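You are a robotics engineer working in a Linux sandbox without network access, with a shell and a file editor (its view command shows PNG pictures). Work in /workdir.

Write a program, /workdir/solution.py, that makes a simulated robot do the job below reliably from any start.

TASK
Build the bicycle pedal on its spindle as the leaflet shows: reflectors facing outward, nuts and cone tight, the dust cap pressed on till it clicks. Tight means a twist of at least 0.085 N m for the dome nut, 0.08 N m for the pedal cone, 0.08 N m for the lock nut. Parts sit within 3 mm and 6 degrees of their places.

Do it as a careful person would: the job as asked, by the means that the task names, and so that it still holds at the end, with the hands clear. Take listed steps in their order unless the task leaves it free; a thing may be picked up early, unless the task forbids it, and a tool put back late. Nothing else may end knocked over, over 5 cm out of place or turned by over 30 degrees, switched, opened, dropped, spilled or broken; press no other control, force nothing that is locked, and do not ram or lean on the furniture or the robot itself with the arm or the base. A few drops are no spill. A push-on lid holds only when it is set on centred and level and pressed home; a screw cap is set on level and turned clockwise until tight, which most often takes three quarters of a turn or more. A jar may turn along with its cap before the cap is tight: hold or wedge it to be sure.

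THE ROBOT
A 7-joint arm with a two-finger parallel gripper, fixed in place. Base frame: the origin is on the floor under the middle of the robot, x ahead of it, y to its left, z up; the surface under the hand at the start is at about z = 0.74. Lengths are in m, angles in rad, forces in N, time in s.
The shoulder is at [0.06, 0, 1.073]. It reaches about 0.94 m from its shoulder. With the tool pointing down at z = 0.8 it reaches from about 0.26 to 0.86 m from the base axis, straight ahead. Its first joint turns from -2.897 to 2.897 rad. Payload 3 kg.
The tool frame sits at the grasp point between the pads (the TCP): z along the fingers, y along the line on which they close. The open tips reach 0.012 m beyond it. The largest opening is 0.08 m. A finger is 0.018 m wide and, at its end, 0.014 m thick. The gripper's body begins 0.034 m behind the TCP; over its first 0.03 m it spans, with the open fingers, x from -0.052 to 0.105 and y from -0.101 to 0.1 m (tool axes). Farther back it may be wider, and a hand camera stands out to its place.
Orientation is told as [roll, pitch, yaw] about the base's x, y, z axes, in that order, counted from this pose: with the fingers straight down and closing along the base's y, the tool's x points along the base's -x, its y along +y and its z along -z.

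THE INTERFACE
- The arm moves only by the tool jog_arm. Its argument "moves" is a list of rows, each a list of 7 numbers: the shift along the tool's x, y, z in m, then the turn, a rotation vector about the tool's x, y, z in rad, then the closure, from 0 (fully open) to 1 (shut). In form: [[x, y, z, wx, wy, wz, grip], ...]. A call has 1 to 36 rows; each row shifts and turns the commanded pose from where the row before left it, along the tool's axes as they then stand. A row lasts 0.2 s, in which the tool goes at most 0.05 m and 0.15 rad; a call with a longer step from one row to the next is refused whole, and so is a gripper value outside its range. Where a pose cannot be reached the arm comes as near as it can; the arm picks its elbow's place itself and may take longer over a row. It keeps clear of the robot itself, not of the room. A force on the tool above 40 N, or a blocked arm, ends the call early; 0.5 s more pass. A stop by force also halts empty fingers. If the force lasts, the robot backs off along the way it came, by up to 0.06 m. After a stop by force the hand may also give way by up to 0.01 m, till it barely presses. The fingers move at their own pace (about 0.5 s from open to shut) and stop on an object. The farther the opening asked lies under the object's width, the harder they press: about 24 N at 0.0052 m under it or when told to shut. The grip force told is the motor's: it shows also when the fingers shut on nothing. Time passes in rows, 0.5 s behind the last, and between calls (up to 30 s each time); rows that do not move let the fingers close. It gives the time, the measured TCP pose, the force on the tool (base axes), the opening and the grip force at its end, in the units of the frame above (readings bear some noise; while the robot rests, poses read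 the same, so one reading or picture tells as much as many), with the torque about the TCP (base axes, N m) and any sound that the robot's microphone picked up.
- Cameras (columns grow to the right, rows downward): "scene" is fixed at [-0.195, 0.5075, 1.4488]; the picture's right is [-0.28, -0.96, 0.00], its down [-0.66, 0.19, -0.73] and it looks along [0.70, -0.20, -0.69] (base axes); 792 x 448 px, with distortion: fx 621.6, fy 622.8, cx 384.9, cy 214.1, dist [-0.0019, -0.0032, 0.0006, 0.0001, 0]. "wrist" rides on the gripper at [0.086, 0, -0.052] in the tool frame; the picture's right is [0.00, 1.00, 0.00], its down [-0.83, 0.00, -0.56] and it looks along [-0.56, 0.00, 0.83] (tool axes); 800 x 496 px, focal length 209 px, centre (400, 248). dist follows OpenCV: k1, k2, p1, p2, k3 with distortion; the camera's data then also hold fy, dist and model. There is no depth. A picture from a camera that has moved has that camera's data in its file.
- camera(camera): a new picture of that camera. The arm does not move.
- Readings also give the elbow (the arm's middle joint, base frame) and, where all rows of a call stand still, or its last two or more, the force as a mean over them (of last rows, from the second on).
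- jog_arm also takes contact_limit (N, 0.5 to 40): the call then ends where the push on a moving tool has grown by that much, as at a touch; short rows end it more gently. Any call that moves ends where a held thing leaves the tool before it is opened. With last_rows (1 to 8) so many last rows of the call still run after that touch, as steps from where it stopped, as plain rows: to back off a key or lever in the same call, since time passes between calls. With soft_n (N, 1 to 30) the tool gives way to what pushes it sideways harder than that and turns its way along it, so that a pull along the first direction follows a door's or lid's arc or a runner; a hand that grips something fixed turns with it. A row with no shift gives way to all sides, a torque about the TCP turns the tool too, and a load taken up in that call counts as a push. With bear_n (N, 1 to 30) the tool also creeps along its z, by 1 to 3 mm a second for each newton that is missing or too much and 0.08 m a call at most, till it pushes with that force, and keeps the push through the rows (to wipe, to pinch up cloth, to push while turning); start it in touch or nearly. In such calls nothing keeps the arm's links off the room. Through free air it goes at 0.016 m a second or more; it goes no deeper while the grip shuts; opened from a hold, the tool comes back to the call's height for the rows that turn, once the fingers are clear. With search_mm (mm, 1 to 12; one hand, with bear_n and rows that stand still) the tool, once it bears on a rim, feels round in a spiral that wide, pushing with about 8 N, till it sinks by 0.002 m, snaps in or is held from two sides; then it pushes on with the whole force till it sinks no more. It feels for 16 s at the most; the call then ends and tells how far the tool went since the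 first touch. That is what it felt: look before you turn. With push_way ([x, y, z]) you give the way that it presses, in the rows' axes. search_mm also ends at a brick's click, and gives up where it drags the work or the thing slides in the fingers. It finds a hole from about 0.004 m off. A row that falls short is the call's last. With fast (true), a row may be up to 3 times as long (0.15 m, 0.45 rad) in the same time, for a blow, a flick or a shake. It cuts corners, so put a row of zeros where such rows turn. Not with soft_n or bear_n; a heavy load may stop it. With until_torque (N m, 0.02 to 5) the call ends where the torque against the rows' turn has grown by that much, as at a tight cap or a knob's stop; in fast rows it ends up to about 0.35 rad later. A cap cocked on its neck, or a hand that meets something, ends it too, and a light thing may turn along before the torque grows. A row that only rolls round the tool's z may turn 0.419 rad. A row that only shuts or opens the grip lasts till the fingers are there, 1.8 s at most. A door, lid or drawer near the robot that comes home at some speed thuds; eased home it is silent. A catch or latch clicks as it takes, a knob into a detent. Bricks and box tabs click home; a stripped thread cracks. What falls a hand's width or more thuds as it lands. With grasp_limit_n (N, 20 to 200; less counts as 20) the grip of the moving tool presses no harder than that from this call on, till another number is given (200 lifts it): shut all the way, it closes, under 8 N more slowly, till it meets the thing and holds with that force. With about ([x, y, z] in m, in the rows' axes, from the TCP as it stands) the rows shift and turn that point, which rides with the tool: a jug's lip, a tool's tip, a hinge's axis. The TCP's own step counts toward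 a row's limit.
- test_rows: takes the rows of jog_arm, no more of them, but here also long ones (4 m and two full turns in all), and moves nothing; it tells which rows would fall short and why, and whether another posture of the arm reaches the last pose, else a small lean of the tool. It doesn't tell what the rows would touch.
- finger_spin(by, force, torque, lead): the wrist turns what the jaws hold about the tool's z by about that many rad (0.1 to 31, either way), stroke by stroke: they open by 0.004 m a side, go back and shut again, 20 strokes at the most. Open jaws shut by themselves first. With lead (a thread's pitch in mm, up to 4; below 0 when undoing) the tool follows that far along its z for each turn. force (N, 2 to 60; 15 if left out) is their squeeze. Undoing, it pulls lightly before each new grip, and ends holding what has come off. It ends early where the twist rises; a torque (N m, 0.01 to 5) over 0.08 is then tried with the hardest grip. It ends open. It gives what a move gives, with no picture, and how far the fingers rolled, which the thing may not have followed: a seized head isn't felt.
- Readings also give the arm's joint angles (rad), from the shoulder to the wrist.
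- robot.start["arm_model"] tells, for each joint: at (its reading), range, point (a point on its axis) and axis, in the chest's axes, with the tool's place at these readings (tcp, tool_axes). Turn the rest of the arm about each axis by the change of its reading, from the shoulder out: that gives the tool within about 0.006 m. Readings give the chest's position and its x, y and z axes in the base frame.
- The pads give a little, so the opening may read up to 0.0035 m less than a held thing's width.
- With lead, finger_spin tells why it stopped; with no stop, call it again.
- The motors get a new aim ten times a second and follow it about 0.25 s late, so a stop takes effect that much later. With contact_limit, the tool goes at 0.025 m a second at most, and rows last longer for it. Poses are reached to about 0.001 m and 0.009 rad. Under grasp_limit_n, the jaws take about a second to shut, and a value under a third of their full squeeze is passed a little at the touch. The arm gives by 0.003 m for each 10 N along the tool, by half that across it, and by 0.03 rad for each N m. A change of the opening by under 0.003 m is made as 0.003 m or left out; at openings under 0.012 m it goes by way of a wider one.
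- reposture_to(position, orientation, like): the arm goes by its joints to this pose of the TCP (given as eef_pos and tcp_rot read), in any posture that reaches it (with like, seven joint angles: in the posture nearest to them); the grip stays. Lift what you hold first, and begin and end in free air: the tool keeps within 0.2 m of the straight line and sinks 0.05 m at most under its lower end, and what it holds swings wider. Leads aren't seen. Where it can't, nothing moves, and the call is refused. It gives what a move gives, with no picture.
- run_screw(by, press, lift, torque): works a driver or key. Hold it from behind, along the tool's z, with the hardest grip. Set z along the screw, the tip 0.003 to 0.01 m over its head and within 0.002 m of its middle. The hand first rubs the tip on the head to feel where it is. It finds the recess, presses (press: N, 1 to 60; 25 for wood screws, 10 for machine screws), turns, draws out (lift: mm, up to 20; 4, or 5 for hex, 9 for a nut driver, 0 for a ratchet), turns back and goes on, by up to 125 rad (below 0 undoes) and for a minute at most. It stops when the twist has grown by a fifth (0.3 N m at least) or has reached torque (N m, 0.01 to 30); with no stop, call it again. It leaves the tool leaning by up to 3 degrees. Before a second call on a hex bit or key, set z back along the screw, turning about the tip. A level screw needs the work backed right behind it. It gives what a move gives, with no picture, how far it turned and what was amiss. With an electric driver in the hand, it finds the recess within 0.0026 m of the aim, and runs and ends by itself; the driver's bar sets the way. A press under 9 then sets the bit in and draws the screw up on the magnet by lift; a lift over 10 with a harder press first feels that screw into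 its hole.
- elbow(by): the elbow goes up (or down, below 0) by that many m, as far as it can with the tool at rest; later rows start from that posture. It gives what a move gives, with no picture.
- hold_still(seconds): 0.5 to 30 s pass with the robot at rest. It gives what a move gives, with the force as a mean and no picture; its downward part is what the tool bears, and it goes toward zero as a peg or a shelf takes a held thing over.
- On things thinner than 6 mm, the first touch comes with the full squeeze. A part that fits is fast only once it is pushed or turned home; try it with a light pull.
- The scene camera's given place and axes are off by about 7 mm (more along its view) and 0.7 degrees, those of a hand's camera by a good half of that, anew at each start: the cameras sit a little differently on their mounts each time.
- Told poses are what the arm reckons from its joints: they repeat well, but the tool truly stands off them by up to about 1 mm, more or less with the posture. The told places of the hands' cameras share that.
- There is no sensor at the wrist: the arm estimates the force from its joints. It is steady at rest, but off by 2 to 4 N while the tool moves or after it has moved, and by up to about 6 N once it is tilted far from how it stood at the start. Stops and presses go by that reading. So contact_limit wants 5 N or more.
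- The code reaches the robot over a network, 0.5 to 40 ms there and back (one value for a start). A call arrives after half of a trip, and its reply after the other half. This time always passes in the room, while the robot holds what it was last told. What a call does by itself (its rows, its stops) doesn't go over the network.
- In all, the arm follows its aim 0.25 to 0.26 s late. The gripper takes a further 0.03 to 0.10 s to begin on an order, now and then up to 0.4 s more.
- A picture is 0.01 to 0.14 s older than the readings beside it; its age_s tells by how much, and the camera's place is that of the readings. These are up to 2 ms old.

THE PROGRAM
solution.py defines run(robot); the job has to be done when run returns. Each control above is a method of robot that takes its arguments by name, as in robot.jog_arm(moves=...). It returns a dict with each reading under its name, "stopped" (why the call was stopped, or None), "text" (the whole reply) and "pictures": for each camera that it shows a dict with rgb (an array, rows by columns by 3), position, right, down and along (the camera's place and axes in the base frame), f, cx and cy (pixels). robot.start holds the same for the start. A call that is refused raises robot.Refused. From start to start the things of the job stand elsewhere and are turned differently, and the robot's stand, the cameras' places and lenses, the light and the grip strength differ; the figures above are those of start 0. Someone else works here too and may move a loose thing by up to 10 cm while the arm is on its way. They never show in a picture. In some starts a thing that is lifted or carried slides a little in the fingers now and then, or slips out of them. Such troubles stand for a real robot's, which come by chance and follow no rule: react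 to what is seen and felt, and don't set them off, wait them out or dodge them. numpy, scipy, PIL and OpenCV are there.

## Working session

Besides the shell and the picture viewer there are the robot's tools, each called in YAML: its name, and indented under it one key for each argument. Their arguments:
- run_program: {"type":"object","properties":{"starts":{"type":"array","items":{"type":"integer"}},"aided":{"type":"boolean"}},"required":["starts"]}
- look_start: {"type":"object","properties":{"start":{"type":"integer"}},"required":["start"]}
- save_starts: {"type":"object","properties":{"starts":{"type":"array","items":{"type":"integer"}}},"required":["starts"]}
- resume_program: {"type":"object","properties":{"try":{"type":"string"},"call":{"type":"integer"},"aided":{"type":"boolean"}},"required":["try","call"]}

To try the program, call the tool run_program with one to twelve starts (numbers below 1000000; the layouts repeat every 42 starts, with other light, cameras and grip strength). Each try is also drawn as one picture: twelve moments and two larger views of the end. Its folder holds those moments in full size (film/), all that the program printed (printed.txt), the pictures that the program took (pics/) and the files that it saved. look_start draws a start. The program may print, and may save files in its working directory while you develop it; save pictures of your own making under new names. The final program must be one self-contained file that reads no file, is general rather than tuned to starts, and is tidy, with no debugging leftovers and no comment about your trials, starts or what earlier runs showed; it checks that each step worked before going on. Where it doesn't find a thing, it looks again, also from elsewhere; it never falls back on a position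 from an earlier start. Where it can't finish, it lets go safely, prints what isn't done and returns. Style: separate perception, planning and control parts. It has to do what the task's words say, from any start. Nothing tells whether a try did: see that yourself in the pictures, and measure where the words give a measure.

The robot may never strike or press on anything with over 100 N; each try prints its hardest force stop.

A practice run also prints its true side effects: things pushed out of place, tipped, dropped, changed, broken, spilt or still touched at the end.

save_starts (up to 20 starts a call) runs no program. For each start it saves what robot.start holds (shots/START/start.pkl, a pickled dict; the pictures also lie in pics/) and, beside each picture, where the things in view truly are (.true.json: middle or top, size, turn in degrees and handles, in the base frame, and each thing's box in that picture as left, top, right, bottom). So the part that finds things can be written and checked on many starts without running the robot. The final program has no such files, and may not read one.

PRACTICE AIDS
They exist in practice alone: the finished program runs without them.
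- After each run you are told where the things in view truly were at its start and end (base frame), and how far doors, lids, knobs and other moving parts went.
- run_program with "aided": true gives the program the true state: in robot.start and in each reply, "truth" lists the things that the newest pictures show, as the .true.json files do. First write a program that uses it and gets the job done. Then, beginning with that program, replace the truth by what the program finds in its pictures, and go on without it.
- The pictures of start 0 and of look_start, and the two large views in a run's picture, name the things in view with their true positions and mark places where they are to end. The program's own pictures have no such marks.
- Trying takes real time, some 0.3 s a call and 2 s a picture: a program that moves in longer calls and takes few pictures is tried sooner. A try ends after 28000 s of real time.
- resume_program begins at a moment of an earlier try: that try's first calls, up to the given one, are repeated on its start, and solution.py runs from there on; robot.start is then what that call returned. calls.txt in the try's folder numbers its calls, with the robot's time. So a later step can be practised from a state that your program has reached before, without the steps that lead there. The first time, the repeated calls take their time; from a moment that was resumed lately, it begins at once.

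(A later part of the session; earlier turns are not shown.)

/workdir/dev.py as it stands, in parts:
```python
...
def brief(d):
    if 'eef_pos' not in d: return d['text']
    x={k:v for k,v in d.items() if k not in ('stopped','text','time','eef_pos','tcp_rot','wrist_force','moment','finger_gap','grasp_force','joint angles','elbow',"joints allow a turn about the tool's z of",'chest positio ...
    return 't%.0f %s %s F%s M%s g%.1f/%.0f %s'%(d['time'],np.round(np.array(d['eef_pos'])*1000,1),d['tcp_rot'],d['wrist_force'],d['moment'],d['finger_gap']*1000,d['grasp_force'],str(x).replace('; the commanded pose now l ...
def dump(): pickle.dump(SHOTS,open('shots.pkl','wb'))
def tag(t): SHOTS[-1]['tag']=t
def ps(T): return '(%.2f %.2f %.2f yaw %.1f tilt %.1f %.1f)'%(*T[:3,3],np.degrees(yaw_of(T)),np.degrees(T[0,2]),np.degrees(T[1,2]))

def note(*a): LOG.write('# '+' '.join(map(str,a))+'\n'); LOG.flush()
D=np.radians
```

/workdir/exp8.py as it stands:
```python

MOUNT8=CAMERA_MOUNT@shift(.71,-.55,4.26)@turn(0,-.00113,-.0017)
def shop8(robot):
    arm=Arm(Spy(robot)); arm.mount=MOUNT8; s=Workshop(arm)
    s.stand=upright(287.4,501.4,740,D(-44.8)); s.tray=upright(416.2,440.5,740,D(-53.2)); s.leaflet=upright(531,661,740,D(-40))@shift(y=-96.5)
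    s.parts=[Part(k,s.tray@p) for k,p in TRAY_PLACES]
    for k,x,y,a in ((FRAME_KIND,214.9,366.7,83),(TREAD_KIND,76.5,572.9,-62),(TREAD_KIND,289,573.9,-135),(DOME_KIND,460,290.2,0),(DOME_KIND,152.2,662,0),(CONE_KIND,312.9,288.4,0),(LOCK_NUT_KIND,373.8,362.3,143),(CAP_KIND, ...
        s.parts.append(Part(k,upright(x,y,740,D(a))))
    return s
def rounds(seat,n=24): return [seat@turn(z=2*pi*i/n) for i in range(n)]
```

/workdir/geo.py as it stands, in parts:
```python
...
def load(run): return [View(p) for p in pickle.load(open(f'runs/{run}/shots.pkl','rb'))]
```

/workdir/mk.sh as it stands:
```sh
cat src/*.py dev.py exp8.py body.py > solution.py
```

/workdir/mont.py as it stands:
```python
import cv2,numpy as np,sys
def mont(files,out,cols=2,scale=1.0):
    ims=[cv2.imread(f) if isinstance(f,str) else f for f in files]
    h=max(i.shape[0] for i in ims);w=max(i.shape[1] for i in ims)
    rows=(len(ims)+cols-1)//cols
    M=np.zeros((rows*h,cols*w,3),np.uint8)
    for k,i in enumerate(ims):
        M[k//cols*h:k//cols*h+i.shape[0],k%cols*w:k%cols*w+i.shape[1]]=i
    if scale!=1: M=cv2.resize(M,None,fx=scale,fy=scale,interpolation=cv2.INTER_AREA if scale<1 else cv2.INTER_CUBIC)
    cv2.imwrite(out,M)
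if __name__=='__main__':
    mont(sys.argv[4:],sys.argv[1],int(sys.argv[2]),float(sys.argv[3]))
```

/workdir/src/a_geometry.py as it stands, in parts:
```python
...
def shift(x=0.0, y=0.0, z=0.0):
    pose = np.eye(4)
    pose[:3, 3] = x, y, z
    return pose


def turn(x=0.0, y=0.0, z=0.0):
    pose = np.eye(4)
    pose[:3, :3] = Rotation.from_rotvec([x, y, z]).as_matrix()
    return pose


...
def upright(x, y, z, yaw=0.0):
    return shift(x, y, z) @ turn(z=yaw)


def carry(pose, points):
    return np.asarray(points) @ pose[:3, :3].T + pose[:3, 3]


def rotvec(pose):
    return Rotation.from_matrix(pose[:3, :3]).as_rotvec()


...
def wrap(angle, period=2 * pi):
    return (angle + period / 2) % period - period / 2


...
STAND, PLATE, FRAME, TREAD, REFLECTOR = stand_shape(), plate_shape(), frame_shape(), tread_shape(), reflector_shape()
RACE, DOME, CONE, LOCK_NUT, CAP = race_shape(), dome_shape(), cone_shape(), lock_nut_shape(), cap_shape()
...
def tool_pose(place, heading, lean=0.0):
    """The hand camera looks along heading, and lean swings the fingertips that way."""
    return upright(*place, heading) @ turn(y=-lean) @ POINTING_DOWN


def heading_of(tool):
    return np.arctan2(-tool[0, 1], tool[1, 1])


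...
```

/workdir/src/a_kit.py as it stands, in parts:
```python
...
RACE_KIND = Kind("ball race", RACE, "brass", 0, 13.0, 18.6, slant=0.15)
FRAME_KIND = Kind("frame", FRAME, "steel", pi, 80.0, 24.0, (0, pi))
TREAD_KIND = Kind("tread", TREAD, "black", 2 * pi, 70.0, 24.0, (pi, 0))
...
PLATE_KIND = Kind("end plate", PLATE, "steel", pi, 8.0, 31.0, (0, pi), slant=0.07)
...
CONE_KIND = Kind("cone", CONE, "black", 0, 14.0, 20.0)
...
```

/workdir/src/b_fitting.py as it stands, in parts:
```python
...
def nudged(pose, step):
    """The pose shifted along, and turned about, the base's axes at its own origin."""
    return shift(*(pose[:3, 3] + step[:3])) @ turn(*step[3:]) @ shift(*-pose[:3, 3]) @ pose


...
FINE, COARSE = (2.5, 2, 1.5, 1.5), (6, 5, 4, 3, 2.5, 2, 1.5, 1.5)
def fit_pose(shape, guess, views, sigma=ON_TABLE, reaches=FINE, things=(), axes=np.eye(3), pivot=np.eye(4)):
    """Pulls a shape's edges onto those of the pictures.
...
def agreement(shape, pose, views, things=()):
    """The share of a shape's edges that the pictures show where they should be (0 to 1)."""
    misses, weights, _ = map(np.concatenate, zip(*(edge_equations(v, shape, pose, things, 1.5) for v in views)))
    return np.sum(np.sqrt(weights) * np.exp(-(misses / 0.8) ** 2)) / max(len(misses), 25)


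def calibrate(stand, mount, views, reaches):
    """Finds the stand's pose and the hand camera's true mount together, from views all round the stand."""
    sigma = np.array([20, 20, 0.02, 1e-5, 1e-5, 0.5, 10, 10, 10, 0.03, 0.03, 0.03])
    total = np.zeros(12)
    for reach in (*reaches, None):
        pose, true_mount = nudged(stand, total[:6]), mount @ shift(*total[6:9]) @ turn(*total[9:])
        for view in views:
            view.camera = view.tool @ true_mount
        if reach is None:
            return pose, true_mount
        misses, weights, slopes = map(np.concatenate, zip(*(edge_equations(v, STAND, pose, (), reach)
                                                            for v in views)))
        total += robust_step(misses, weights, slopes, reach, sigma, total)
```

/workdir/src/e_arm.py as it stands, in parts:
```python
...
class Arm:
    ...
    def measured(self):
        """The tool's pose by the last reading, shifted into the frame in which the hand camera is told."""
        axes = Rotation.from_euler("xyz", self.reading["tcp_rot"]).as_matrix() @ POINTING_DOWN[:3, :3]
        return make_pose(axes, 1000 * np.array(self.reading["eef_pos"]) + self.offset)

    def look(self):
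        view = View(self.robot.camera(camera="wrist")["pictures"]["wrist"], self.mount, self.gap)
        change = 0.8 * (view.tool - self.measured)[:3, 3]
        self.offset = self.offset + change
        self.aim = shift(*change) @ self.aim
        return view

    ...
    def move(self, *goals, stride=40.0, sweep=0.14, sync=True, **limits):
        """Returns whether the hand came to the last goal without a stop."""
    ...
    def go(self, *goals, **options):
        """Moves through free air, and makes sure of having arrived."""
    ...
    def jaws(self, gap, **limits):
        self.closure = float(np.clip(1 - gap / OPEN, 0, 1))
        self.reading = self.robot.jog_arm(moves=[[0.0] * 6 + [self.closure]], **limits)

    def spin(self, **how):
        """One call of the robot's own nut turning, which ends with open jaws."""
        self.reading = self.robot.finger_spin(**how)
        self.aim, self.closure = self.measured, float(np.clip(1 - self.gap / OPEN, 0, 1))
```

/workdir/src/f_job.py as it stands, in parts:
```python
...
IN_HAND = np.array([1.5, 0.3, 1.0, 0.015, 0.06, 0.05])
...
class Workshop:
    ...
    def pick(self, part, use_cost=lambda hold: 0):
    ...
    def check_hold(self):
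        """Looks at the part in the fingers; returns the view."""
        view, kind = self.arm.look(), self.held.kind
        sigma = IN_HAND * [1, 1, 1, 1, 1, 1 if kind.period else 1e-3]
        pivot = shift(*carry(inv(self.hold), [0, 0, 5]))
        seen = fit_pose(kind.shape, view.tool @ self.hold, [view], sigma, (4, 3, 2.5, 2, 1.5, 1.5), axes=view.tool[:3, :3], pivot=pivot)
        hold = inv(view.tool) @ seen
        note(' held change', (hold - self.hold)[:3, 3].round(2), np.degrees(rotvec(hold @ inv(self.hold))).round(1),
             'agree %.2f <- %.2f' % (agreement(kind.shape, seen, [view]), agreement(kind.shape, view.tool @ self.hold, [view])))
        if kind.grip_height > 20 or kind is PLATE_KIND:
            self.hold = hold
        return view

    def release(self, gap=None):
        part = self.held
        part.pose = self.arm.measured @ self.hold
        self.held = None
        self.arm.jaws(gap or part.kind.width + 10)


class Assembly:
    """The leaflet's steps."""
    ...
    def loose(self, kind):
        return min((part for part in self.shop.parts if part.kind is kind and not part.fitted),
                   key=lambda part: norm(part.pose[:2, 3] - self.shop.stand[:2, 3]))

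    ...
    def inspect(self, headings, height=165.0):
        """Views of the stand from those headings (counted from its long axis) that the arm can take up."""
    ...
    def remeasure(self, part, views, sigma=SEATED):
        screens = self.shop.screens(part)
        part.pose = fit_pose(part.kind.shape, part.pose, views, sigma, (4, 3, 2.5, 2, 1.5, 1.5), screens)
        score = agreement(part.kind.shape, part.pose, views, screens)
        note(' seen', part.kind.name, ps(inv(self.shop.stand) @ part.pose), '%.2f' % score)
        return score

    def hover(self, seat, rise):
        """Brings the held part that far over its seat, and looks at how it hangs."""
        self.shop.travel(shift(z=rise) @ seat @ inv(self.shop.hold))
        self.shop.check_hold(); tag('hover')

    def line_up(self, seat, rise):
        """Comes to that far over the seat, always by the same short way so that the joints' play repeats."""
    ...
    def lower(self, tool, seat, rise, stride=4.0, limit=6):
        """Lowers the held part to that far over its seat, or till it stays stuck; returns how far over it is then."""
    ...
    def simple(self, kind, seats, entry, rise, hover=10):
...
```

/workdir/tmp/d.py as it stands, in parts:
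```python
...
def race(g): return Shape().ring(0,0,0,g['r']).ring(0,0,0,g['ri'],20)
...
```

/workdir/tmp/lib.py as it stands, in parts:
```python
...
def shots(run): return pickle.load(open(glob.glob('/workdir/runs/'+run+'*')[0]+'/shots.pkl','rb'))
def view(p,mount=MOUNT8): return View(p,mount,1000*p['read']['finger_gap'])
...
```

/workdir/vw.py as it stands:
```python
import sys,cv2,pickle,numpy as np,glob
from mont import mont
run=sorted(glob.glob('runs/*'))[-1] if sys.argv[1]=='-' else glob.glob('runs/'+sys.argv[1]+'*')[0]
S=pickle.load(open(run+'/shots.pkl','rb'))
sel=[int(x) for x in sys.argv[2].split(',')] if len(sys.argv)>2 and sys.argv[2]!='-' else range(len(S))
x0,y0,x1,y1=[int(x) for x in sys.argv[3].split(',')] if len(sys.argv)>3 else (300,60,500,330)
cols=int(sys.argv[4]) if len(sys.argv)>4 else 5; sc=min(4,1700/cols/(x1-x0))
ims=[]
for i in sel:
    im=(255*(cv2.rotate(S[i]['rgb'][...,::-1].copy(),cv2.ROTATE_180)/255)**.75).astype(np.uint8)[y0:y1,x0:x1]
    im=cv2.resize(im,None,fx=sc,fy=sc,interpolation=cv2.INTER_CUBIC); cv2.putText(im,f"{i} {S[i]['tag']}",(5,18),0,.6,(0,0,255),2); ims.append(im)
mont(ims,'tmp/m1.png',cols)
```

run_program:
  starts: [8]

```text
start 8: the program crashed; ended at 72 s after 50 calls; force stops 0; side effects: pedal tread1 is still touched; picture: runs/016_start8/film.png
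truly, at the start (base frame, m): pedal ball race middle [0.473, 0.367, 0.762], turned -53.0 degrees; pedal ball race middle [0.519, 0.41, 0.762], turned -53.0 degrees; pedal frame middle [0.216, 0.366, 0.782], turned 83.0 degrees; rubber tread middle [0.078, 0.571, 0.774], turned -62.0 degrees; pedal reflector middle [0.448, 0.506, 0.779], turned 127.0 degrees; rubber tread middle [0.289, 0.572, 0.774], turned -135.0 degrees; pedal reflector middle [0.477, 0.466, 0.779], turned -53.0 degrees; end plate middle [0.416, 0.439, 0.764], turned -53.0 degrees; dome nut middle [0.154, 0.66, 0.747], turned 131.0 degrees; dome nut middle [0.46, 0.289, 0.747], turned 20.0 degrees; pedal cone middle [0.313, 0.287, 0.745], turned -141.0 degrees; lock nut middle [0.374, 0.361, 0.744], turned 143.0 degrees; dust cap middle [0.175, 0.601, 0.757], turned -64.0 degrees; pedal parts board middle [0.458, 0.433, 0.753], turned -53.0 degrees; pedal leaflet middle [0.531, 0.661, 0.873], turned -40.0 degrees
truly, at the end (base frame, m): pedal ball race middle [0.519, 0.41, 0.762], turned -53.0 degrees; pedal frame middle [0.289, 0.501, 0.824], turned 123.0 degrees; rubber tread middle [0.078, 0.571, 0.774], turned -62.0 degrees; pedal reflector middle [0.448, 0.506, 0.779], turned 127.0 degrees; rubber tread middle [0.311, 0.48, 0.9], turned -49.0 degrees; pedal reflector middle [0.477, 0.466, 0.779], turned -53.0 degrees; end plate middle [0.416, 0.439, 0.764], turned -53.0 degrees; dome nut middle [0.46, 0.289, 0.747], turned 20.0 degrees; pedal cone middle [0.313, 0.287, 0.745], turned -141.0 degrees; lock nut middle [0.374, 0.361, 0.744], turned 143.0 degrees; dust cap middle [0.175, 0.601, 0.757], turned -64.0 degrees; pedal parts board middle [0.458, 0.433, 0.753], turned -53.0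 degrees; pedal leaflet middle [0.531, 0.661, 0.873], turned -40.0 degrees; snap ring middle [0.05, 0.795, 0.762], turned -45.0 degrees; hub ball race middle [0.004, 0.753, 0.762], turned -45.0 degrees
Traceback (most recent call last):
  File "solution.py", line 939, in run
    p,seat,tool,left=tries(lambda:A.simple(TREAD_KIND,[seat],80,-1)); done(p,seat); TR[side]=p
                     ~~~~~^^^^^^^^^^^^^^^^^^^^^^^^^^^^^^^^^^^^^^^^^^
  File "solution.py", line 927, in tries
    try: return f()
                ~^^
  File "solution.py", line 939, in <lambda>
    p,seat,tool,left=tries(lambda:A.simple(TREAD_KIND,[seat],80,-1)); done(p,seat); TR[side]=p
                                  ~~~~~~~~^^^^^^^^^^^^^^^^^^^^^^^^^
  File "solution.py", line 880, in simple
    self.shop.pick(part, lambda hold: self.best_seat(kind, seats, hold)[0] if kind.headings else 0)
    ~~~~~~~~~~~~~~^^^^^^^^^^^^^^^^^^^^^^^^^^^^^^^^^^^^^^^^^^^^^^^^^^^^^^^^^^^^^^^^^^^^^^^^^^^^^^^^^
  File "solution.py", line 768, in pick
    raise Setback("no grasp")
<run_path>.Setback: no grasp
```

```bash
cd /workdir; grep '^#\|stopped' runs/016_start8/log.txt | cut -c1-200; python3 vw.py - - 290,20,510,330 7
```

```text
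# ball race (472.11 367.19 759.99 yaw -53.2 tilt 0.0 0.0) agree 0.70 off [-0.28 -0.11  0.25]
#  held change [0.26 0.07 0.62] [-0.   0.9 -0. ] agree 0.84 <- 0.32
#   line [-0.23  0.01]
#   line [-0.03  0.01]
#   lowered to [-0.17  0.09 87.93] [-0.2  1.  -0.7] False
# frame (214.89 366.48 739.95 yaw 83.0 tilt 0.0 0.0) agree 0.69 off [-0.24  0.53  0.69]
#  held change [0.66 0.44 0.55] [-0.3 -0.5  2.8] agree 0.54 <- 0.39
#   line [-0.26 -0.07]
#   line [-0.08  0.13]
25 jog_arm {'moves': 27, 'contact_limit': 6} t36 [286.7 501.8 863.3] [-0.007, 0.007, 2.414] F[-1.4, 0.6, 0.5] M[-0.07, -0.08, 0.07] g23.0/29 {'stopped in row 27': "touch"}
#   lowered to [0.26 0.07 3.88] [-1.4  0.6  0.5] True
26 jog_arm {'moves': 2, 'contact_limit': 6} t37 [286.7 501.8 863.3] [-0.007, 0.007, 2.414] F[-1.7, 0.4, 0.5] M[-0.04, -0.1, 0.05] g23.0/29 {'stopped in row 2': "touch"}
#   lowered to [0.26 0.07 3.88] [-1.7  0.4  0.5] True
#  seen frame (0.04 0.66 41.17 yaw 176.0 tilt -0.0 -0.0) 0.50
# tread (289.12 573.68 739.70 yaw -134.7 tilt 0.0 -0.0) agree 0.85 off [-0.61 -0.15  0.11]
#  held change [-0.58 -0.22  0.41] [0.3 0.1 0. ] agree 0.76 <- 0.68
#   line [0.13 0.21]
#   line [ 0.03 -0.29]
#   line [-0.17  0.01]
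48 jog_arm {'moves': 21, 'contact_limit': 6} t70 [308.  480.1 935.5] [0.009, -0.002, 2.293] F[-1.0, -0.2, 0.6] M[0.04, -0.02, 0.04] g22.3/29 {'stopped in row 2': "touch"}
#   lowered to [ 0.57  0.29 81.14] [-1.  -0.2  0.6] True
49 jog_arm {'moves': 21, 'contact_limit': 6} t71 [308.  480.  935.4] [0.01, -0.002, 2.293] F[-2.1, -0.3, 0.9] M[0.07, -0.1, 0.03] g22.3/30 {'stopped in row 2': "touch"}
#   lowered to [ 0.52  0.14 81.04] [-2.1 -0.3  0.9] True
```

View /workdir/tmp/m1.png

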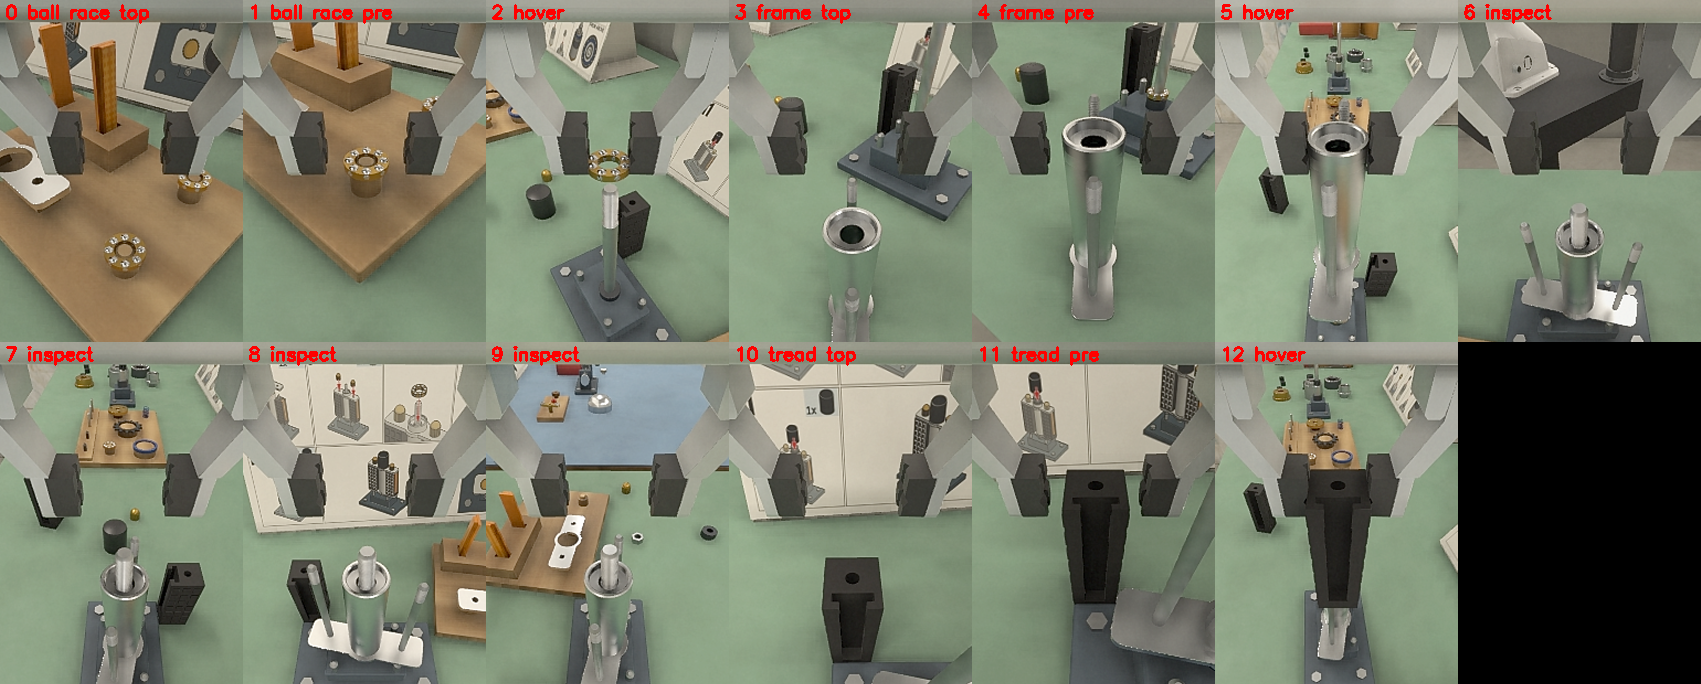

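```bash
cd /workdir; python3 - <<'EOF'
s=open('/workdir/src/b_fitting.py').read()
s=s.replace('''def calibrate(''','''def best_fit(shape, guesses, views, sigma, things=(), **how):
    """Fits from each guess, the likeliest first; returns the pose that agrees best, and its agreement."""
    rough = [fit_pose(shape, guess, views, sigma, (5, 3.5, 2.5), things, **how) for guess in guesses]
    merits = [agreement(shape, pose, views, things) + 0.03 * (i == 0) for i, pose in enumerate(rough)]
    fine = [fit_pose(shape, rough[i], views, sigma, FINE, things, **how) for i in np.argsort(merits)[-3:]]
    return max(((pose, agreement(shape, pose, views, things)) for pose in fine), key=lambda pair: pair[1])


def calibrate(''')
open('/workdir/src/b_fitting.py','w').write(s)
s=open('/workdir/src/f_job.py').read()
old=s[s.index("        seen = fit_pose(kind.shape, view.tool @ self.hold"):s.index("        hold = inv(view.tool) @ seen")]
s=s.replace(old,'''        spins = (0, -0.13, 0.13, -0.26, 0.26) if kind in (FRAME_KIND, PLATE_KIND) else (0,)
        guesses = [view.tool @ shift(z=5 + slide) @ turn(y=pitch) @ shift(z=-5) @ self.hold @ turn(z=spin)
                   for slide in (0, 4) for pitch in (0, -0.1, 0.1) for spin in spins]
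        seen, score = best_fit(kind.shape, guesses, [view], sigma, axes=view.tool[:3, :3], pivot=pivot)
''')
old=s[s.index("        part.pose = fit_pose(part.kind.shape, part.pose, views, sigma, (4"):s.index("        note(' seen'")]
s=s.replace(old,'''        guesses = [part.pose @ upright(0, 0, rise, spin) for rise in (0, 4) for spin in (0, -0.15, 0.15)]
        part.pose, score = best_fit(part.kind.shape, guesses, views, sigma, screens)
''')
open('/workdir/src/f_job.py','w').write(s)
s=open('/workdir/src/a_kit.py').read()
s=s.replace('80.0, 24.0, (0, pi))','80.0, 24.0, tuple(np.radians([-15, 15, 165, 195])))')
open('/workdir/src/a_kit.py','w').write(s)
EOF
sed -i 's/^TWIST_RANGE = .*/TWIST_RANGE = (-2.08, 3.6)/' src/d_planning.py
cat > tmp/t1.py <<'EOF'
exec(open('/workdir/tmp/lib.py').read())
import time
S=shots('016'); v=view(S[5]); kind=FRAME_KIND
hold=inv(tool_pose((0,0,80),0)); pivot=shift(*carry(inv(hold), [0, 0, 5]))
t=time.time()
guesses = [v.tool @ shift(z=5 + slide) @ turn(y=pitch) @ shift(z=-5) @ hold @ turn(z=spin) for slide in (0, 4) for pitch in (0, -0.1, 0.1) for spin in (0, -0.13, 0.13, -0.26, 0.26)]
P,sc=best_fit(FRAME,guesses,[v],IN_HAND,axes=v.tool[:3,:3],pivot=pivot); h=inv(v.tool)@P
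print((h-hold)[:3,3].round(2),np.degrees(rotvec(h@inv(hold))).round(1),sc,time.time()-t)
EOF
python3 tmp/t1.py; sh mk.sh
```

```text
[0.61 0.45 3.97] [-0.1  2.1  6. ] 0.6959315783814533 0.4387052059173584
```

run_program:
  starts: [8]

```text
start 8: the program ran to its end; ended at 265 s after 155 calls; force stops 0; side effects: none; picture: runs/017_start8/film.png
truly, at the start (base frame, m): pedal ball race middle [0.473, 0.367, 0.762], turned -53.0 degrees; pedal ball race middle [0.519, 0.41, 0.762], turned -53.0 degrees; pedal frame middle [0.216, 0.366, 0.782], turned 83.0 degrees; rubber tread middle [0.078, 0.571, 0.774], turned -62.0 degrees; pedal reflector middle [0.448, 0.506, 0.779], turned 127.0 degrees; rubber tread middle [0.289, 0.572, 0.774], turned -135.0 degrees; pedal reflector middle [0.477, 0.466, 0.779], turned -53.0 degrees; end plate middle [0.416, 0.439, 0.764], turned -53.0 degrees; dome nut middle [0.154, 0.66, 0.747], turned 131.0 degrees; dome nut middle [0.46, 0.289, 0.747], turned 20.0 degrees; pedal cone middle [0.313, 0.287, 0.745], turned -141.0 degrees; lock nut middle [0.374, 0.361, 0.744], turned 143.0 degrees; dust cap middle [0.175, 0.601, 0.757], turned -64.0 degrees; pedal parts board middle [0.458, 0.433, 0.753], turned -53.0 degrees; pedal leaflet middle [0.531, 0.661, 0.873], turned -40.0 degrees
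truly, at the end (base frame, m): pedal ball race middle [0.519, 0.41, 0.762], turned -53.0 degrees; pedal frame middle [0.288, 0.501, 0.821], turned 136.0 degrees; rubber tread middle [0.266, 0.522, 0.816], turned 137.0 degrees; pedal reflector middle [0.316, 0.474, 0.819], turned -43.0 degrees; rubber tread middle [0.309, 0.481, 0.816], turned -43.0 degrees; end plate middle [0.288, 0.501, 0.852], turned -44.0 degrees; dome nut middle [0.268, 0.52, 0.866], turned 15.0 degrees; dome nut middle [0.46, 0.289, 0.747], turned 20.0 degrees; pedal cone middle [0.313, 0.287, 0.745], turned -141.0 degrees; lock nut middle [0.374, 0.361, 0.744], turned 143.0 degrees; dust cap middle [0.175, 0.601, 0.757], turned -64.0 degrees; pedal parts board middle [0.458, 0.433, 0.753], turned -53.0 degrees; pedal leaflet middle [0.531, 0.661, 0.873], turned -40.0 degrees; snap ring middle [0.05, 0.795, 0.762], turned -45.0 degrees; sprocket middle [-0.03, 0.833, 0.762], turned -35.0 degrees
time: 246.1
eef_pos: [0.267, 0.5211, 0.8718]
tcp_rot: [0.002, -0.005, 1.88]
wrist_force: [-1.8, 0.6, -1.2]
mean force: [-1.51, 0.46, -0.86]
moment: [-0.04, -0.12, 0.12]
finger_gap: 0.0216
grasp_force: 0.1
joint angles: [1.028, 0.342, 0.162, 2.185, -0.086, 0.618, -0.63]
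elbow: [0.1429, 0.163, 1.343]
chest position: [-0.0001, 0.0, 1.0728]
chest axes: [[1.0, 0.0, 0.0], [0.0, 1.0, 0.0], [0.0, 0.0, 1.0]]
fingers rolled: 0.995
strokes: 1
t254 [267.  520.6 871.7] [0.009, 0.002, 1.88] F[-0.4, 0.7, -0.9] M[0.0, -0.04, 0.0] g22.1/0 {'fingers rolled': 0.995, 'strokes': 1}
t263 [267.1 521.1 871.3] [0.004, 0.007, 1.88] F[-1.6, -0.9, 0.1] M[0.13, -0.06, 0.04] g22.3/0 {'fingers rolled': 0.995, 'strokes': 1}
```

```bash
cd /workdir; grep '^#\|stopped' runs/017_start8/log.txt | grep -v '  line' | cut -c1-160; tail -12 runs/017_start8/log.txt | cut -c1-200; python3 - <<'EOF'
import pickle
S=pickle.load(open('/workdir/runs/017_start8/shots.pkl','rb')); print([(i,s['tag']) for i,s in enumerate(S)][-12:])
EOF
```

```text
# ball race (472.13 367.22 760.02 yaw -53.2 tilt 0.0 0.0) agree 0.69 off [ 0.46 -0.02  0.47]
#  held change [-0.66  0.13  0.43] [-0.1 -0.   0. ] agree 0.83 <- 0.78
#   lowered to [-4.300e-01 -8.000e-02  8.744e+01] [-2.4 -0.4 -0.4] False
# frame (214.87 366.67 739.87 yaw 83.1 tilt 0.0 -0.0) agree 0.72 off [ 0.34 -0.07  0.34]
#  held change [ 0.58 -0.05 -0.35] [ 0. -0. -0.] agree 0.70 <- 0.67
26 jog_arm {'moves': 27, 'contact_limit': 6} t38 [287.  501.4 858.6] [0.003, -0.009, 2.618] F[-1.7, 1.2, 0.4] M[-0.09, -0.1, 0.02] g23.0/29 {'stopped in row 27'
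#   lowered to [0.21 0.14 0.42] [-1.7  1.2  0.4] True
#  seen frame (0.26 -0.04 38.29 yaw 179.9 tilt 0.1 0.1) 0.73
# tread (288.87 573.60 739.67 yaw -134.7 tilt 0.0 -0.0) agree 0.84 off [-0.03 -0.13  0.67]
#  held change [-0.66 -0.2   0.53] [0.2 0.2 0.4] agree 0.77 <- 0.68
#   lowered to [ 0.56  0.15 -0.41] [-0.5  0.8  1.2] False
# tread (76.51 572.90 739.71 yaw -62.1 tilt 0.0 -0.0) agree 0.78 off [-0.3  -0.09  0.  ]
#  held change [-0.28 -0.09  2.79] [0.1 0.2 0.3] agree 0.78 <- 0.43
#   lowered to [-0.03  0.3  -0.41] [-1.  -1.2  2.7] False
#  seen frame (-0.33 -0.03 38.64 yaw 179.5 tilt 0.2 -0.0) 0.70
#  seen tread (27.97 -0.15 41.42 yaw -0.7 tilt 0.3 0.0) 0.79
#  seen tread (-28.72 0.28 41.66 yaw -179.2 tilt 0.1 -0.1) 0.81
# reflector (447.28 506.45 749.90 yaw 127.4 tilt 0.3 -0.5) agree 0.76 off [-0.49 -0.52  0.68]
#  held change [-0.85 -0.96  0.11] [ 1.1 -0.7  1.2] agree 0.82 <- 0.60
#   lowered to [-0.39  0.28 18.82] [-0.9 -0.3 -1.5] False
# reflector (476.84 467.41 750.01 yaw -51.8 tilt 0.2 -1.0) agree 0.51 off [-0.46  0.02  0.34]
#  held change [ 2.07 -0.02 -0.55] [ 0.1  0.7 -0.2] agree 0.67 <- 0.52
#   lowered to [ 0.31 -0.06 18.93] [ 0.6 -1.5 -0.3] False
#  seen reflector (-38.41 0.14 49.68 yaw 172.2 tilt 0.1 -0.1) 0.00
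#  seen reflector (37.71 -0.27 49.37 yaw -9.3 tilt 0.3 0.0) 0.00
#  seen frame (-0.05 -0.05 38.39 yaw 178.8 tilt 0.1 0.2) 0.68
#  seen tread (-28.74 0.69 41.43 yaw -179.9 tilt 0.1 -0.1) 0.76
#  seen tread (27.93 -0.16 41.26 yaw -0.2 tilt 0.2 0.2) 0.79
# end plate (415.69 439.70 761.82 yaw -53.0 tilt 0.0 -0.0) agree 0.87 off [-0.34  0.25  0.65]
#  held change [-0.41  0.12  1.35] [-0.4 -0.4  4.2] agree 0.80 <- 0.26
#   lowered to [ 0.16 -0.57 -0.03] [-1.9  0.4  3.7] False
#  seen frame (-0.00 -0.07 38.42 yaw 179.4 tilt 0.0 0.0) 0.68
#  seen end plate (0.54 -0.09 109.39 yaw -1.1 tilt 0.1 -0.0) 0.82
# dome nut (153.15 660.42 739.95 yaw 0.0 tilt 0.0 -0.0) agree 0.65 off [ 0.25 -0.11  0.04]
#  held change [ 0.39  0.06 -0.9 ] [ 0.  -4.2 -0. ] agree 0.68 <- 0.58
144 jog_arm {'moves': 10, 'contact_limit': 5} t239 [267.4 521.4 872. ] [-0.003, -0.003, 2.88] F[-0.8, -0.5, 0.5] M[0.11, -0.03, 0.13] g12.7/29 {'stopped in row 
#   lowered to [0.15 0.49 5.2 ] [-0.8 -0.5  0.5] True
145 jog_arm {'moves': 6, 'contact_limit': 5} t240 [267.4 521.5 872. ] [-0.003, -0.003, 2.88] F[-0.7, -0.8, 0.3] M[0.11, -0.05, 0.13] g12.7/29 {'stopped in row 4
#   lowered to [0.15 0.59 5.2 ] [-0.7 -0.8  0.3] True
145 jog_arm {'moves': 6, 'contact_limit': 5} t240 [267.4 521.5 872. ] [-0.003, -0.003, 2.88] F[-0.7, -0.8, 0.3] M[0.11, -0.05, 0.13] g12.7/29 {'stopped in row 4': "touch"}
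#   lowered to [0.15 0.59 5.2 ] [-0.7 -0.8  0.3] True
146 camera wrist shot 40
147 finger_spin {'by': 1.0, 'lead': 1.0, 'torque': 0.1} t246 [267.  521.1 871.8] [0.002, -0.005, 1.88] F[-1.8, 0.6, -1.2] M[-0.04, -0.12, 0.12] g21.6/0 {'fingers rolled': 0.995, 'strokes': 1}
148 camera wrist shot 41
149 jog_arm {'moves': 9} t248 [267.1 521.4 871.8] [0.005, -0.005, 2.883] F[-1.1, 0.5, 0.0] M[0.06, -0.05, 0.0] g21.6/0 
150 finger_spin {'by': 1.0, 'lead': 1.0, 'torque': 0.1} t254 [267.  520.6 871.7] [0.009, 0.002, 1.88] F[-0.4, 0.7, -0.9] M[0.0, -0.04, 0.0] g22.1/0 {'fingers rolled': 0.995, 'strokes': 1}
151 camera wrist shot 42
152 jog_arm {'moves': 9} t257 [266.5 520.8 871.3] [0.007, 0.004, 2.878] F[-1.4, -1.2, -0.2] M[0.14, -0.06, 0.04] g22.1/0 
153 finger_spin {'by': 1.0, 'lead': 1.0, 'torque': 0.1} t263 [267.1 521.1 871.3] [0.004, 0.007, 1.88] F[-1.6, -0.9, 0.1] M[0.13, -0.06, 0.04] g22.3/0 {'fingers rolled': 0.995, 'strokes': 1}
154 camera wrist shot 43
155 jog_arm {'moves': 9} t265 [267.2 520.8 871.3] [0.0, 0.009, 2.878] F[-2.3, 0.2, -1.0] M[0.21, -0.12, 0.02] g22.3/0 
[(32, 'hover'), (33, 'inspect'), (34, 'inspect'), (35, 'inspect'), (36, 'inspect'), (37, 'dome nut top'), (38, 'dome nut pre'), (39, 'hover'), (40, 'on'), (41, 'spun'), (42, 'spun'), (43, 'spun')]
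```

```bash
cd /workdir; python3 vw.py - 25,26,27,28,33,34,39,40,41,43 290,60,510,340 5
```

```text
(no output)
```

View /workdir/tmp/m1.png

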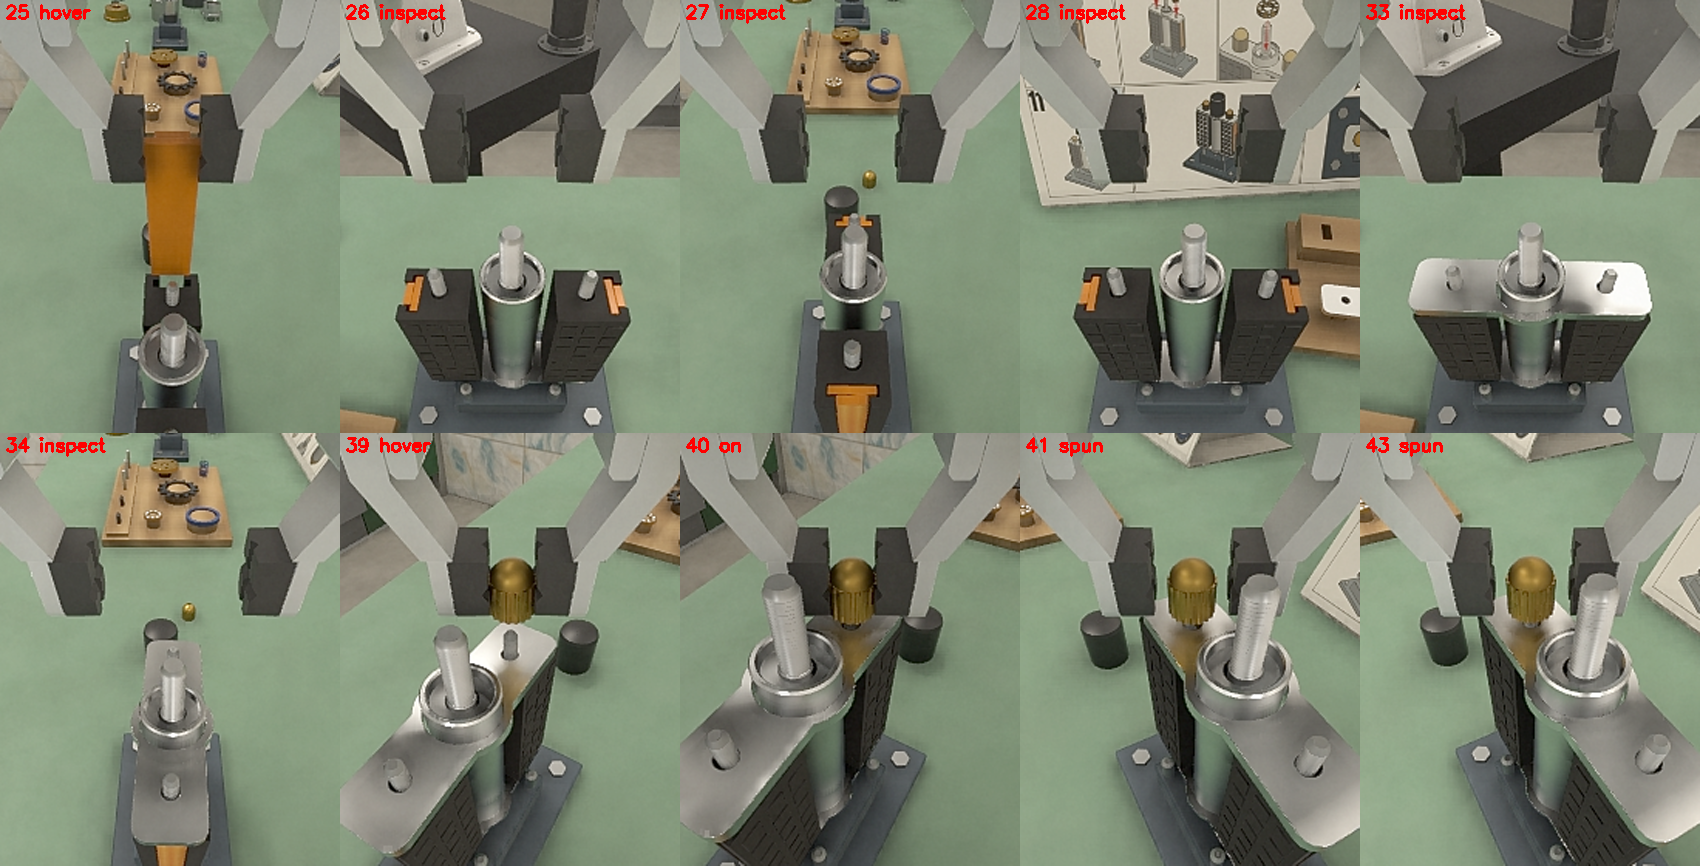

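```bash
cd /workdir
cat > body.py <<'EOF'
def run(robot):
    s=shop8(robot); A=Assembly(s); a=s.arm
    try:
        a.look(); tag('start'); T=a.aim.copy(); print(ps(inv(s.stand)@T))
        a.go(shift(z=60)@T)
        for by in (3.0,1.4):
            h=heading_of(a.aim); a.spin(by=by,lead=1.0,torque=.1); print(brief(a.reading),np.degrees(heading_of(a.aim)-h)); a.go(shift(z=60)@T)
        a.jaws(22); a.go(T,stride=10); a.look()
        z=T[2,3]
        for i in range(40):
            a.spin(by=1.1,lead=1.0,torque=.1); r=a.reading
            print(i,'t%.0f'%r['time'],round(a.measured[2,3],1),r['fingers rolled'],r.get('mean force'),r['text'].split('strokes')[1][3:].strip(),end=' | ')
            if i%8==0: a.look(); tag('spun')
            if r['fingers rolled']<1.0 or r['stopped']: break
            z-=1.1/2/pi
            a.move(shift(z=z-T[2,3])@T)
        print(r['text'][-400:]); a.look(); tag('end')
    finally: dump()
EOF
sh mk.sh
```

```text
(no output)
```

resume_program:
  try: "017_start8"
  call: 155

```text
start 8: the program ran to its end; ended at 576 s after 80 calls; force stops 0; side effects: none; picture: runs/018_start8/film.png
truly, at the start (base frame, m): pedal ball race middle [0.473, 0.367, 0.762], turned -53.0 degrees; pedal ball race middle [0.519, 0.41, 0.762], turned -53.0 degrees; pedal frame middle [0.216, 0.366, 0.782], turned 83.0 degrees; rubber tread middle [0.078, 0.571, 0.774], turned -62.0 degrees; pedal reflector middle [0.448, 0.506, 0.779], turned 127.0 degrees; rubber tread middle [0.289, 0.572, 0.774], turned -135.0 degrees; pedal reflector middle [0.477, 0.466, 0.779], turned -53.0 degrees; end plate middle [0.416, 0.439, 0.764], turned -53.0 degrees; dome nut middle [0.154, 0.66, 0.747], turned 131.0 degrees; dome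 nut middle [0.46, 0.289, 0.747], turned 20.0 degrees; pedal cone middle [0.313, 0.287, 0.745], turned -141.0 degrees; lock nut middle [0.374, 0.361, 0.744], turned 143.0 degrees; dust cap middle [0.175, 0.601, 0.757], turned -64.0 degrees; pedal parts board middle [0.458, 0.433, 0.753], turned -53.0 degrees; pedal leaflet middle [0.531, 0.661, 0.873], turned -40.0 degrees
truly, at the end (base frame, m): pedal ball race middle [0.519, 0.41, 0.762], turned -53.0 degrees; pedal frame middle [0.289, 0.501, 0.821], turned 135.0 degrees; rubber tread middle [0.267, 0.522, 0.816], turned 136.0 degrees; pedal reflector middle [0.315, 0.472, 0.819], turned -46.0 degrees; rubber tread middle [0.309, 0.479, 0.816], turned -46.0 degrees; end plate middle [0.289, 0.5, 0.852], turned -45.0 degrees; dome nut middle [0.269, 0.52, 0.861], turned 173.0 degrees; dome nut middle [0.46, 0.289, 0.747], turned 20.0 degrees; pedal cone middle [0.313, 0.287, 0.745], turned -141.0 degrees; lock nut middle [0.374, 0.361, 0.744], turned 143.0 degrees; dust cap middle [0.175, 0.601, 0.757], turned -64.0 degrees; pedal parts board middle [0.458, 0.433, 0.753], turned -53.0 degrees; pedal leaflet middle [0.531, 0.661, 0.873], turned -40.0 degrees; snap ring middle [0.05, 0.795, 0.762], turned -45.0 degrees; hub ball race middle [0.004, 0.753, 0.762], turned -45.0 degrees; sprocket middle [-0.03, 0.833, 0.762], turned -35.0 degrees
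(-27.88 -0.07 131.60 yaw 29.7 tilt 0.4 0.3)
t269 [266.9 520.9 931.1] [0.0, 0.011, 2.876] F[-0.1, 1.9, -0.4] M[-0.14, 0.05, -0.02] g0.0/23 {'fingers rolled': 0.0, 'strokes': 0} -0.11459155902617747
t272 [266.9 520.9 931.1] [0.0, 0.011, 2.876] F[0.0, 1.9, -0.2] M[-0.16, 0.06, -0.02] g0.0/23 {'fingers rolled': 0.0, 'strokes': 0} -0.11458581041396433
0 t283 871.6 1.1 [-1.33, 0.37, -0.39]  | 1 t292 871.4 1.1 [-1.56, 0.79, -1.0]  | 2 t300 871.3 1.1 [-0.8, 0.38, -0.36]  | 3 t309 870.4 1.1 [-1.82, -0.11, 0.52]  | 4 t318 870.9 1.1 [-1.77, 0.63, -0.94]  | 5 t327 870.5 1.1 [0.0, -0.96, -0.88]  | 6 t336 870.7 1.1 [0.55, -0.43, -0.3]  | 7 t345 870.3 1.1 [-1.15, 0.42, -1.45]  | 8 t354 869.8 1.1 [-1.91, 2.57, -1.05]  | 9 t363 870.0 1.1 [-1.79, -0.42, -0.12]  | 10 t372 869.7 1.1 [-1.35, -1.16, 0.32]  | 11 t381 869.2 1.1 [0.3, 0.89, -0.43]  | 12 t390 869.7 1.1 [-1.02, -0.64, -0.81]  | 13 t399 869.0 1.1 [-1.8, 1.12, -2.28]  | 14 t408 869.1 1.1 [-0.82, 1.26, 0.86]  | 15 t417 868.9 1.1 [-0.71, 0.63, -1.62]  | 16 t426 868.6 1.1 [-1.37, -0.36, -0.53]  | 17 t435 868.5 1.1 [0.17, -0.38, -0.32]  | 18 t444 868.3 1.1 [0.08, 0.78, -0.24]  | 19 t453 868.2 1.1 [0.93, -0.16, -0.1]  | 20 t462 867.5 1.1 [-1.29, 0.02, -0.48]  | 21 t471 868.1 1.1 [-0.79, 0.47, -0.74]  | 22 t480 867.8 1.1 [1.2, 0.05, -0.35]  | 23 t489 867.3 1.1 [-1.09, 0.03, -0.13]  | 24 t498 867.9 1.1 [-1.57, -0.45, -0.71]  | 25 t507 866.3 1.1 [-0.22, 0.2, -0.61]  | 26 t516 866.7 1.1 [0.28, 0.45, -0.71]  | 27 t525 866.9 1.1 [-1.13, -0.02, -0.13]  | 28 t534 866.8 1.1 [0.34, -1.76, -1.5]  | 29 t543 866.6 1.1 [-0.9, 0.36, -0.79]  | 30 t552 866.1 1.1 [0.27, -1.55, -0.93]  | 31 t560 866.1 1.1 [-0.38, -0.47, -0.81]  | 32 t576 866.5 0.785 [-0.96, -0.32, -1.33] stopped: the twist at the wrist rose to the torque asked for | -0.3, -1.4]
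mean force: [-0.96, -0.32, -1.33]
moment: [0.1, 0.01, 0.03]
finger_gap: 0.0226
grasp_force: 0.1
joint angles: [0.499, 0.454, 0.688, 2.166, -0.48, 0.67, -1.075]
elbow: [0.2071, 0.1399, 1.3289]
chest position: [-0.0001, 0.0, 1.0728]
chest axes: [[1.0, 0.0, 0.0], [0.0, 1.0, 0.0], [0.0, 0.0, 1.0]]
fingers rolled: 0.785
strokes: 2
stopped: the twist at the wrist rose to the torque asked for
```

```bash
cd /workdir
tail -1 runs/018_start8/calls.txt; cat >> exp8.py <<'EOF'
def built8(robot):
    s=shop8(robot); st=s.stand; P=s.parts
    for i,p in ((0,shift(z=36)),(5,shift(z=38.5)),(6,upright(-28,0,41.6,pi)),(7,shift(28,0,41.6)),(2,shift(37.7,0,49.5)),(3,upright(-37.7,0,49.5,pi)),(4,shift(z=109.5)),(9,shift(-28,0,113.5))):
        P[i].pose=st@p; P[i].fitted=True
    return s
EOF
cat > body.py <<'EOF'
def run(robot):
    s=built8(robot); A=Assembly(s); a=s.arm; st=s.stand
    def done(part,pose): s.release(); part.pose=pose; part.fitted=True
    try:
        a.look(); tag('start')
        a.reading=a.robot.elbow(by=.05); print(a.reading['joint angles'],a.reading['text'][-120:]); print((a.measured-a.aim)[:3,3])
        p,seat,tool,left=A.simple(RACE_KIND,rounds(st@shift(z=118.2)),25,2.2); a.look(); tag('race on'); done(p,seat); a.look(); tag('rel')
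        V=A.inspect((0,pi/2,pi,-pi/2),150); A.remeasure(p,V,np.array([1,1,1,.05,.05,1e-4]))
        part=A.loose(CONE_KIND); s.pick(part)
        h=heading_of(inv(s.hold)); seat=upright(*st[:2,3],740+123,D(135)-h)
        A.hover(seat,32); tool=A.line_up(seat,21.5); A.lower(tool,seat,0,1,5); a.look(); tag('on'); print('cone foot',ps(inv(st)@a.measured@s.hold))
        for by in (1.4,2.0,3.0,6.0,12.0):
            T=a.measured; t=a.reading['time']; a.spin(by=by,lead=1.0,torque=.1); print(by,'dt %.0f'%(a.reading['time']-t),a.reading['strokes'],a.reading['fingers rolled'],(a.measured-T)[:3,3].round(1),'%.1f'%np.degrees(heading_of(a.measured)),a.reading['mean force'],a.reading['joint angles'][2]); v=a.look(); tag('spun')
            P=fit_pose(CONE,v.tool@s.hold,[v],[.2,.2,3,1e-3,1e-3,1e-4],COARSE); print('   ',ps(inv(st)@P),agreement(CONE,P,[v]))
            a.go(nudged(a.aim,[0,0,0,0,0,wrap(D(135)-heading_of(a.aim))]))
    finally: dump()
EOF
sh mk.sh
```

```text
235 575.5 s camera
```

resume_program:
  try: "018_start8"
  call: 235

```text
start 8: the program ran to its end; ended at 654 s after 58 calls; force stops 0; side effects: none; picture: runs/019_start8/film.png
truly, at the start (base frame, m): pedal ball race middle [0.473, 0.367, 0.762], turned -53.0 degrees; pedal ball race middle [0.519, 0.41, 0.762], turned -53.0 degrees; pedal frame middle [0.216, 0.366, 0.782], turned 83.0 degrees; rubber tread middle [0.078, 0.571, 0.774], turned -62.0 degrees; pedal reflector middle [0.448, 0.506, 0.779], turned 127.0 degrees; rubber tread middle [0.289, 0.572, 0.774], turned -135.0 degrees; pedal reflector middle [0.477, 0.466, 0.779], turned -53.0 degrees; end plate middle [0.416, 0.439, 0.764], turned -53.0 degrees; dome nut middle [0.154, 0.66, 0.747], turned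 131.0 degrees; dome nut middle [0.46, 0.289, 0.747], turned 20.0 degrees; pedal cone middle [0.313, 0.287, 0.745], turned -141.0 degrees; lock nut middle [0.374, 0.361, 0.744], turned 143.0 degrees; dust cap middle [0.175, 0.601, 0.757], turned -64.0 degrees; pedal parts board middle [0.458, 0.433, 0.753], turned -53.0 degrees; pedal leaflet middle [0.531, 0.661, 0.873], turned -40.0 degrees
truly, at the end (base frame, m): pedal ball race middle [0.288, 0.501, 0.86], turned -35.0 degrees; pedal frame middle [0.289, 0.501, 0.821], turned 135.0 degrees; rubber tread middle [0.267, 0.522, 0.816], turned 136.0 degrees; pedal reflector middle [0.315, 0.472, 0.819], turned -46.0 degrees; rubber tread middle [0.309, 0.479, 0.816], turned -46.0 degrees; end plate middle [0.289, 0.5, 0.852], turned -45.0 degrees; dome nut middle [0.46, 0.289, 0.747], turned 20.0 degrees; pedal cone middle [0.289, 0.501, 0.872], turned -176.0 degrees; lock nut middle [0.374, 0.361, 0.744], turned 143.0 degrees; dust cap middle [0.175, 0.601, 0.757], turned -64.0 degrees; pedal parts board middle [0.458, 0.433, 0.753], turned -53.0 degrees; pedal leaflet middle [0.531, 0.661, 0.873], turned -40.0 degrees; snap ring middle [0.05, 0.795, 0.762], turned -45.0 degrees; hub ball race middle [0.004, 0.753, 0.762], turned -45.0 degrees
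[0.646, 0.41, 0.539, 2.175, -0.363, 0.642, -1.154] he arm can: row 1
chest position: [-0.0001, 0.0, 1.0728]
chest axes: [[1.0, 0.0, 0.0], [0.0, 1.0, 0.0], [0.0, 0.0, 1.0]]
[ 0.1 -0.1 -0.2]
cone foot (-0.24 -0.01 141.45 yaw 89.9 tilt 0.1 -0.4)
1.4 dt 6 2 1.396 [-0.2 -0.6 -0.4] 54.5 [-1.26, -0.72, -0.63] 0.166
    (-0.22 -0.94 138.12 yaw 9.7 tilt 0.7 0.6) 0.20528173292897248
2.0 dt 3 0 0.0 [-0.5  0.   0.6] 135.0 [-0.34, 0.77, -0.98] 0.374
    (-0.11 -0.79 142.17 yaw 90.2 tilt -0.4 0.6) 0.06807329271627692
3.0 dt 2 0 0.0 [0.1 0.  0. ] 135.0 [-0.24, 0.82, -1.02] 0.374
    (-0.10 -0.79 142.16 yaw 90.2 tilt -0.4 0.6) 0.06929947727774265
6.0 dt 2 0 0.0 [0. 0. 0.] 135.0 [-0.19, 0.79, -1.01] 0.374
    (-0.10 -0.79 142.17 yaw 90.2 tilt -0.4 0.6) 0.06995606422129833
12.0 dt 2 0 0.0 [-0.1  0.   0. ] 135.0 [-0.16, 0.79, -1.01] 0.374
    (-0.10 -0.79 142.16 yaw 90.2 tilt -0.4 0.6) 0.06908511141201074
```

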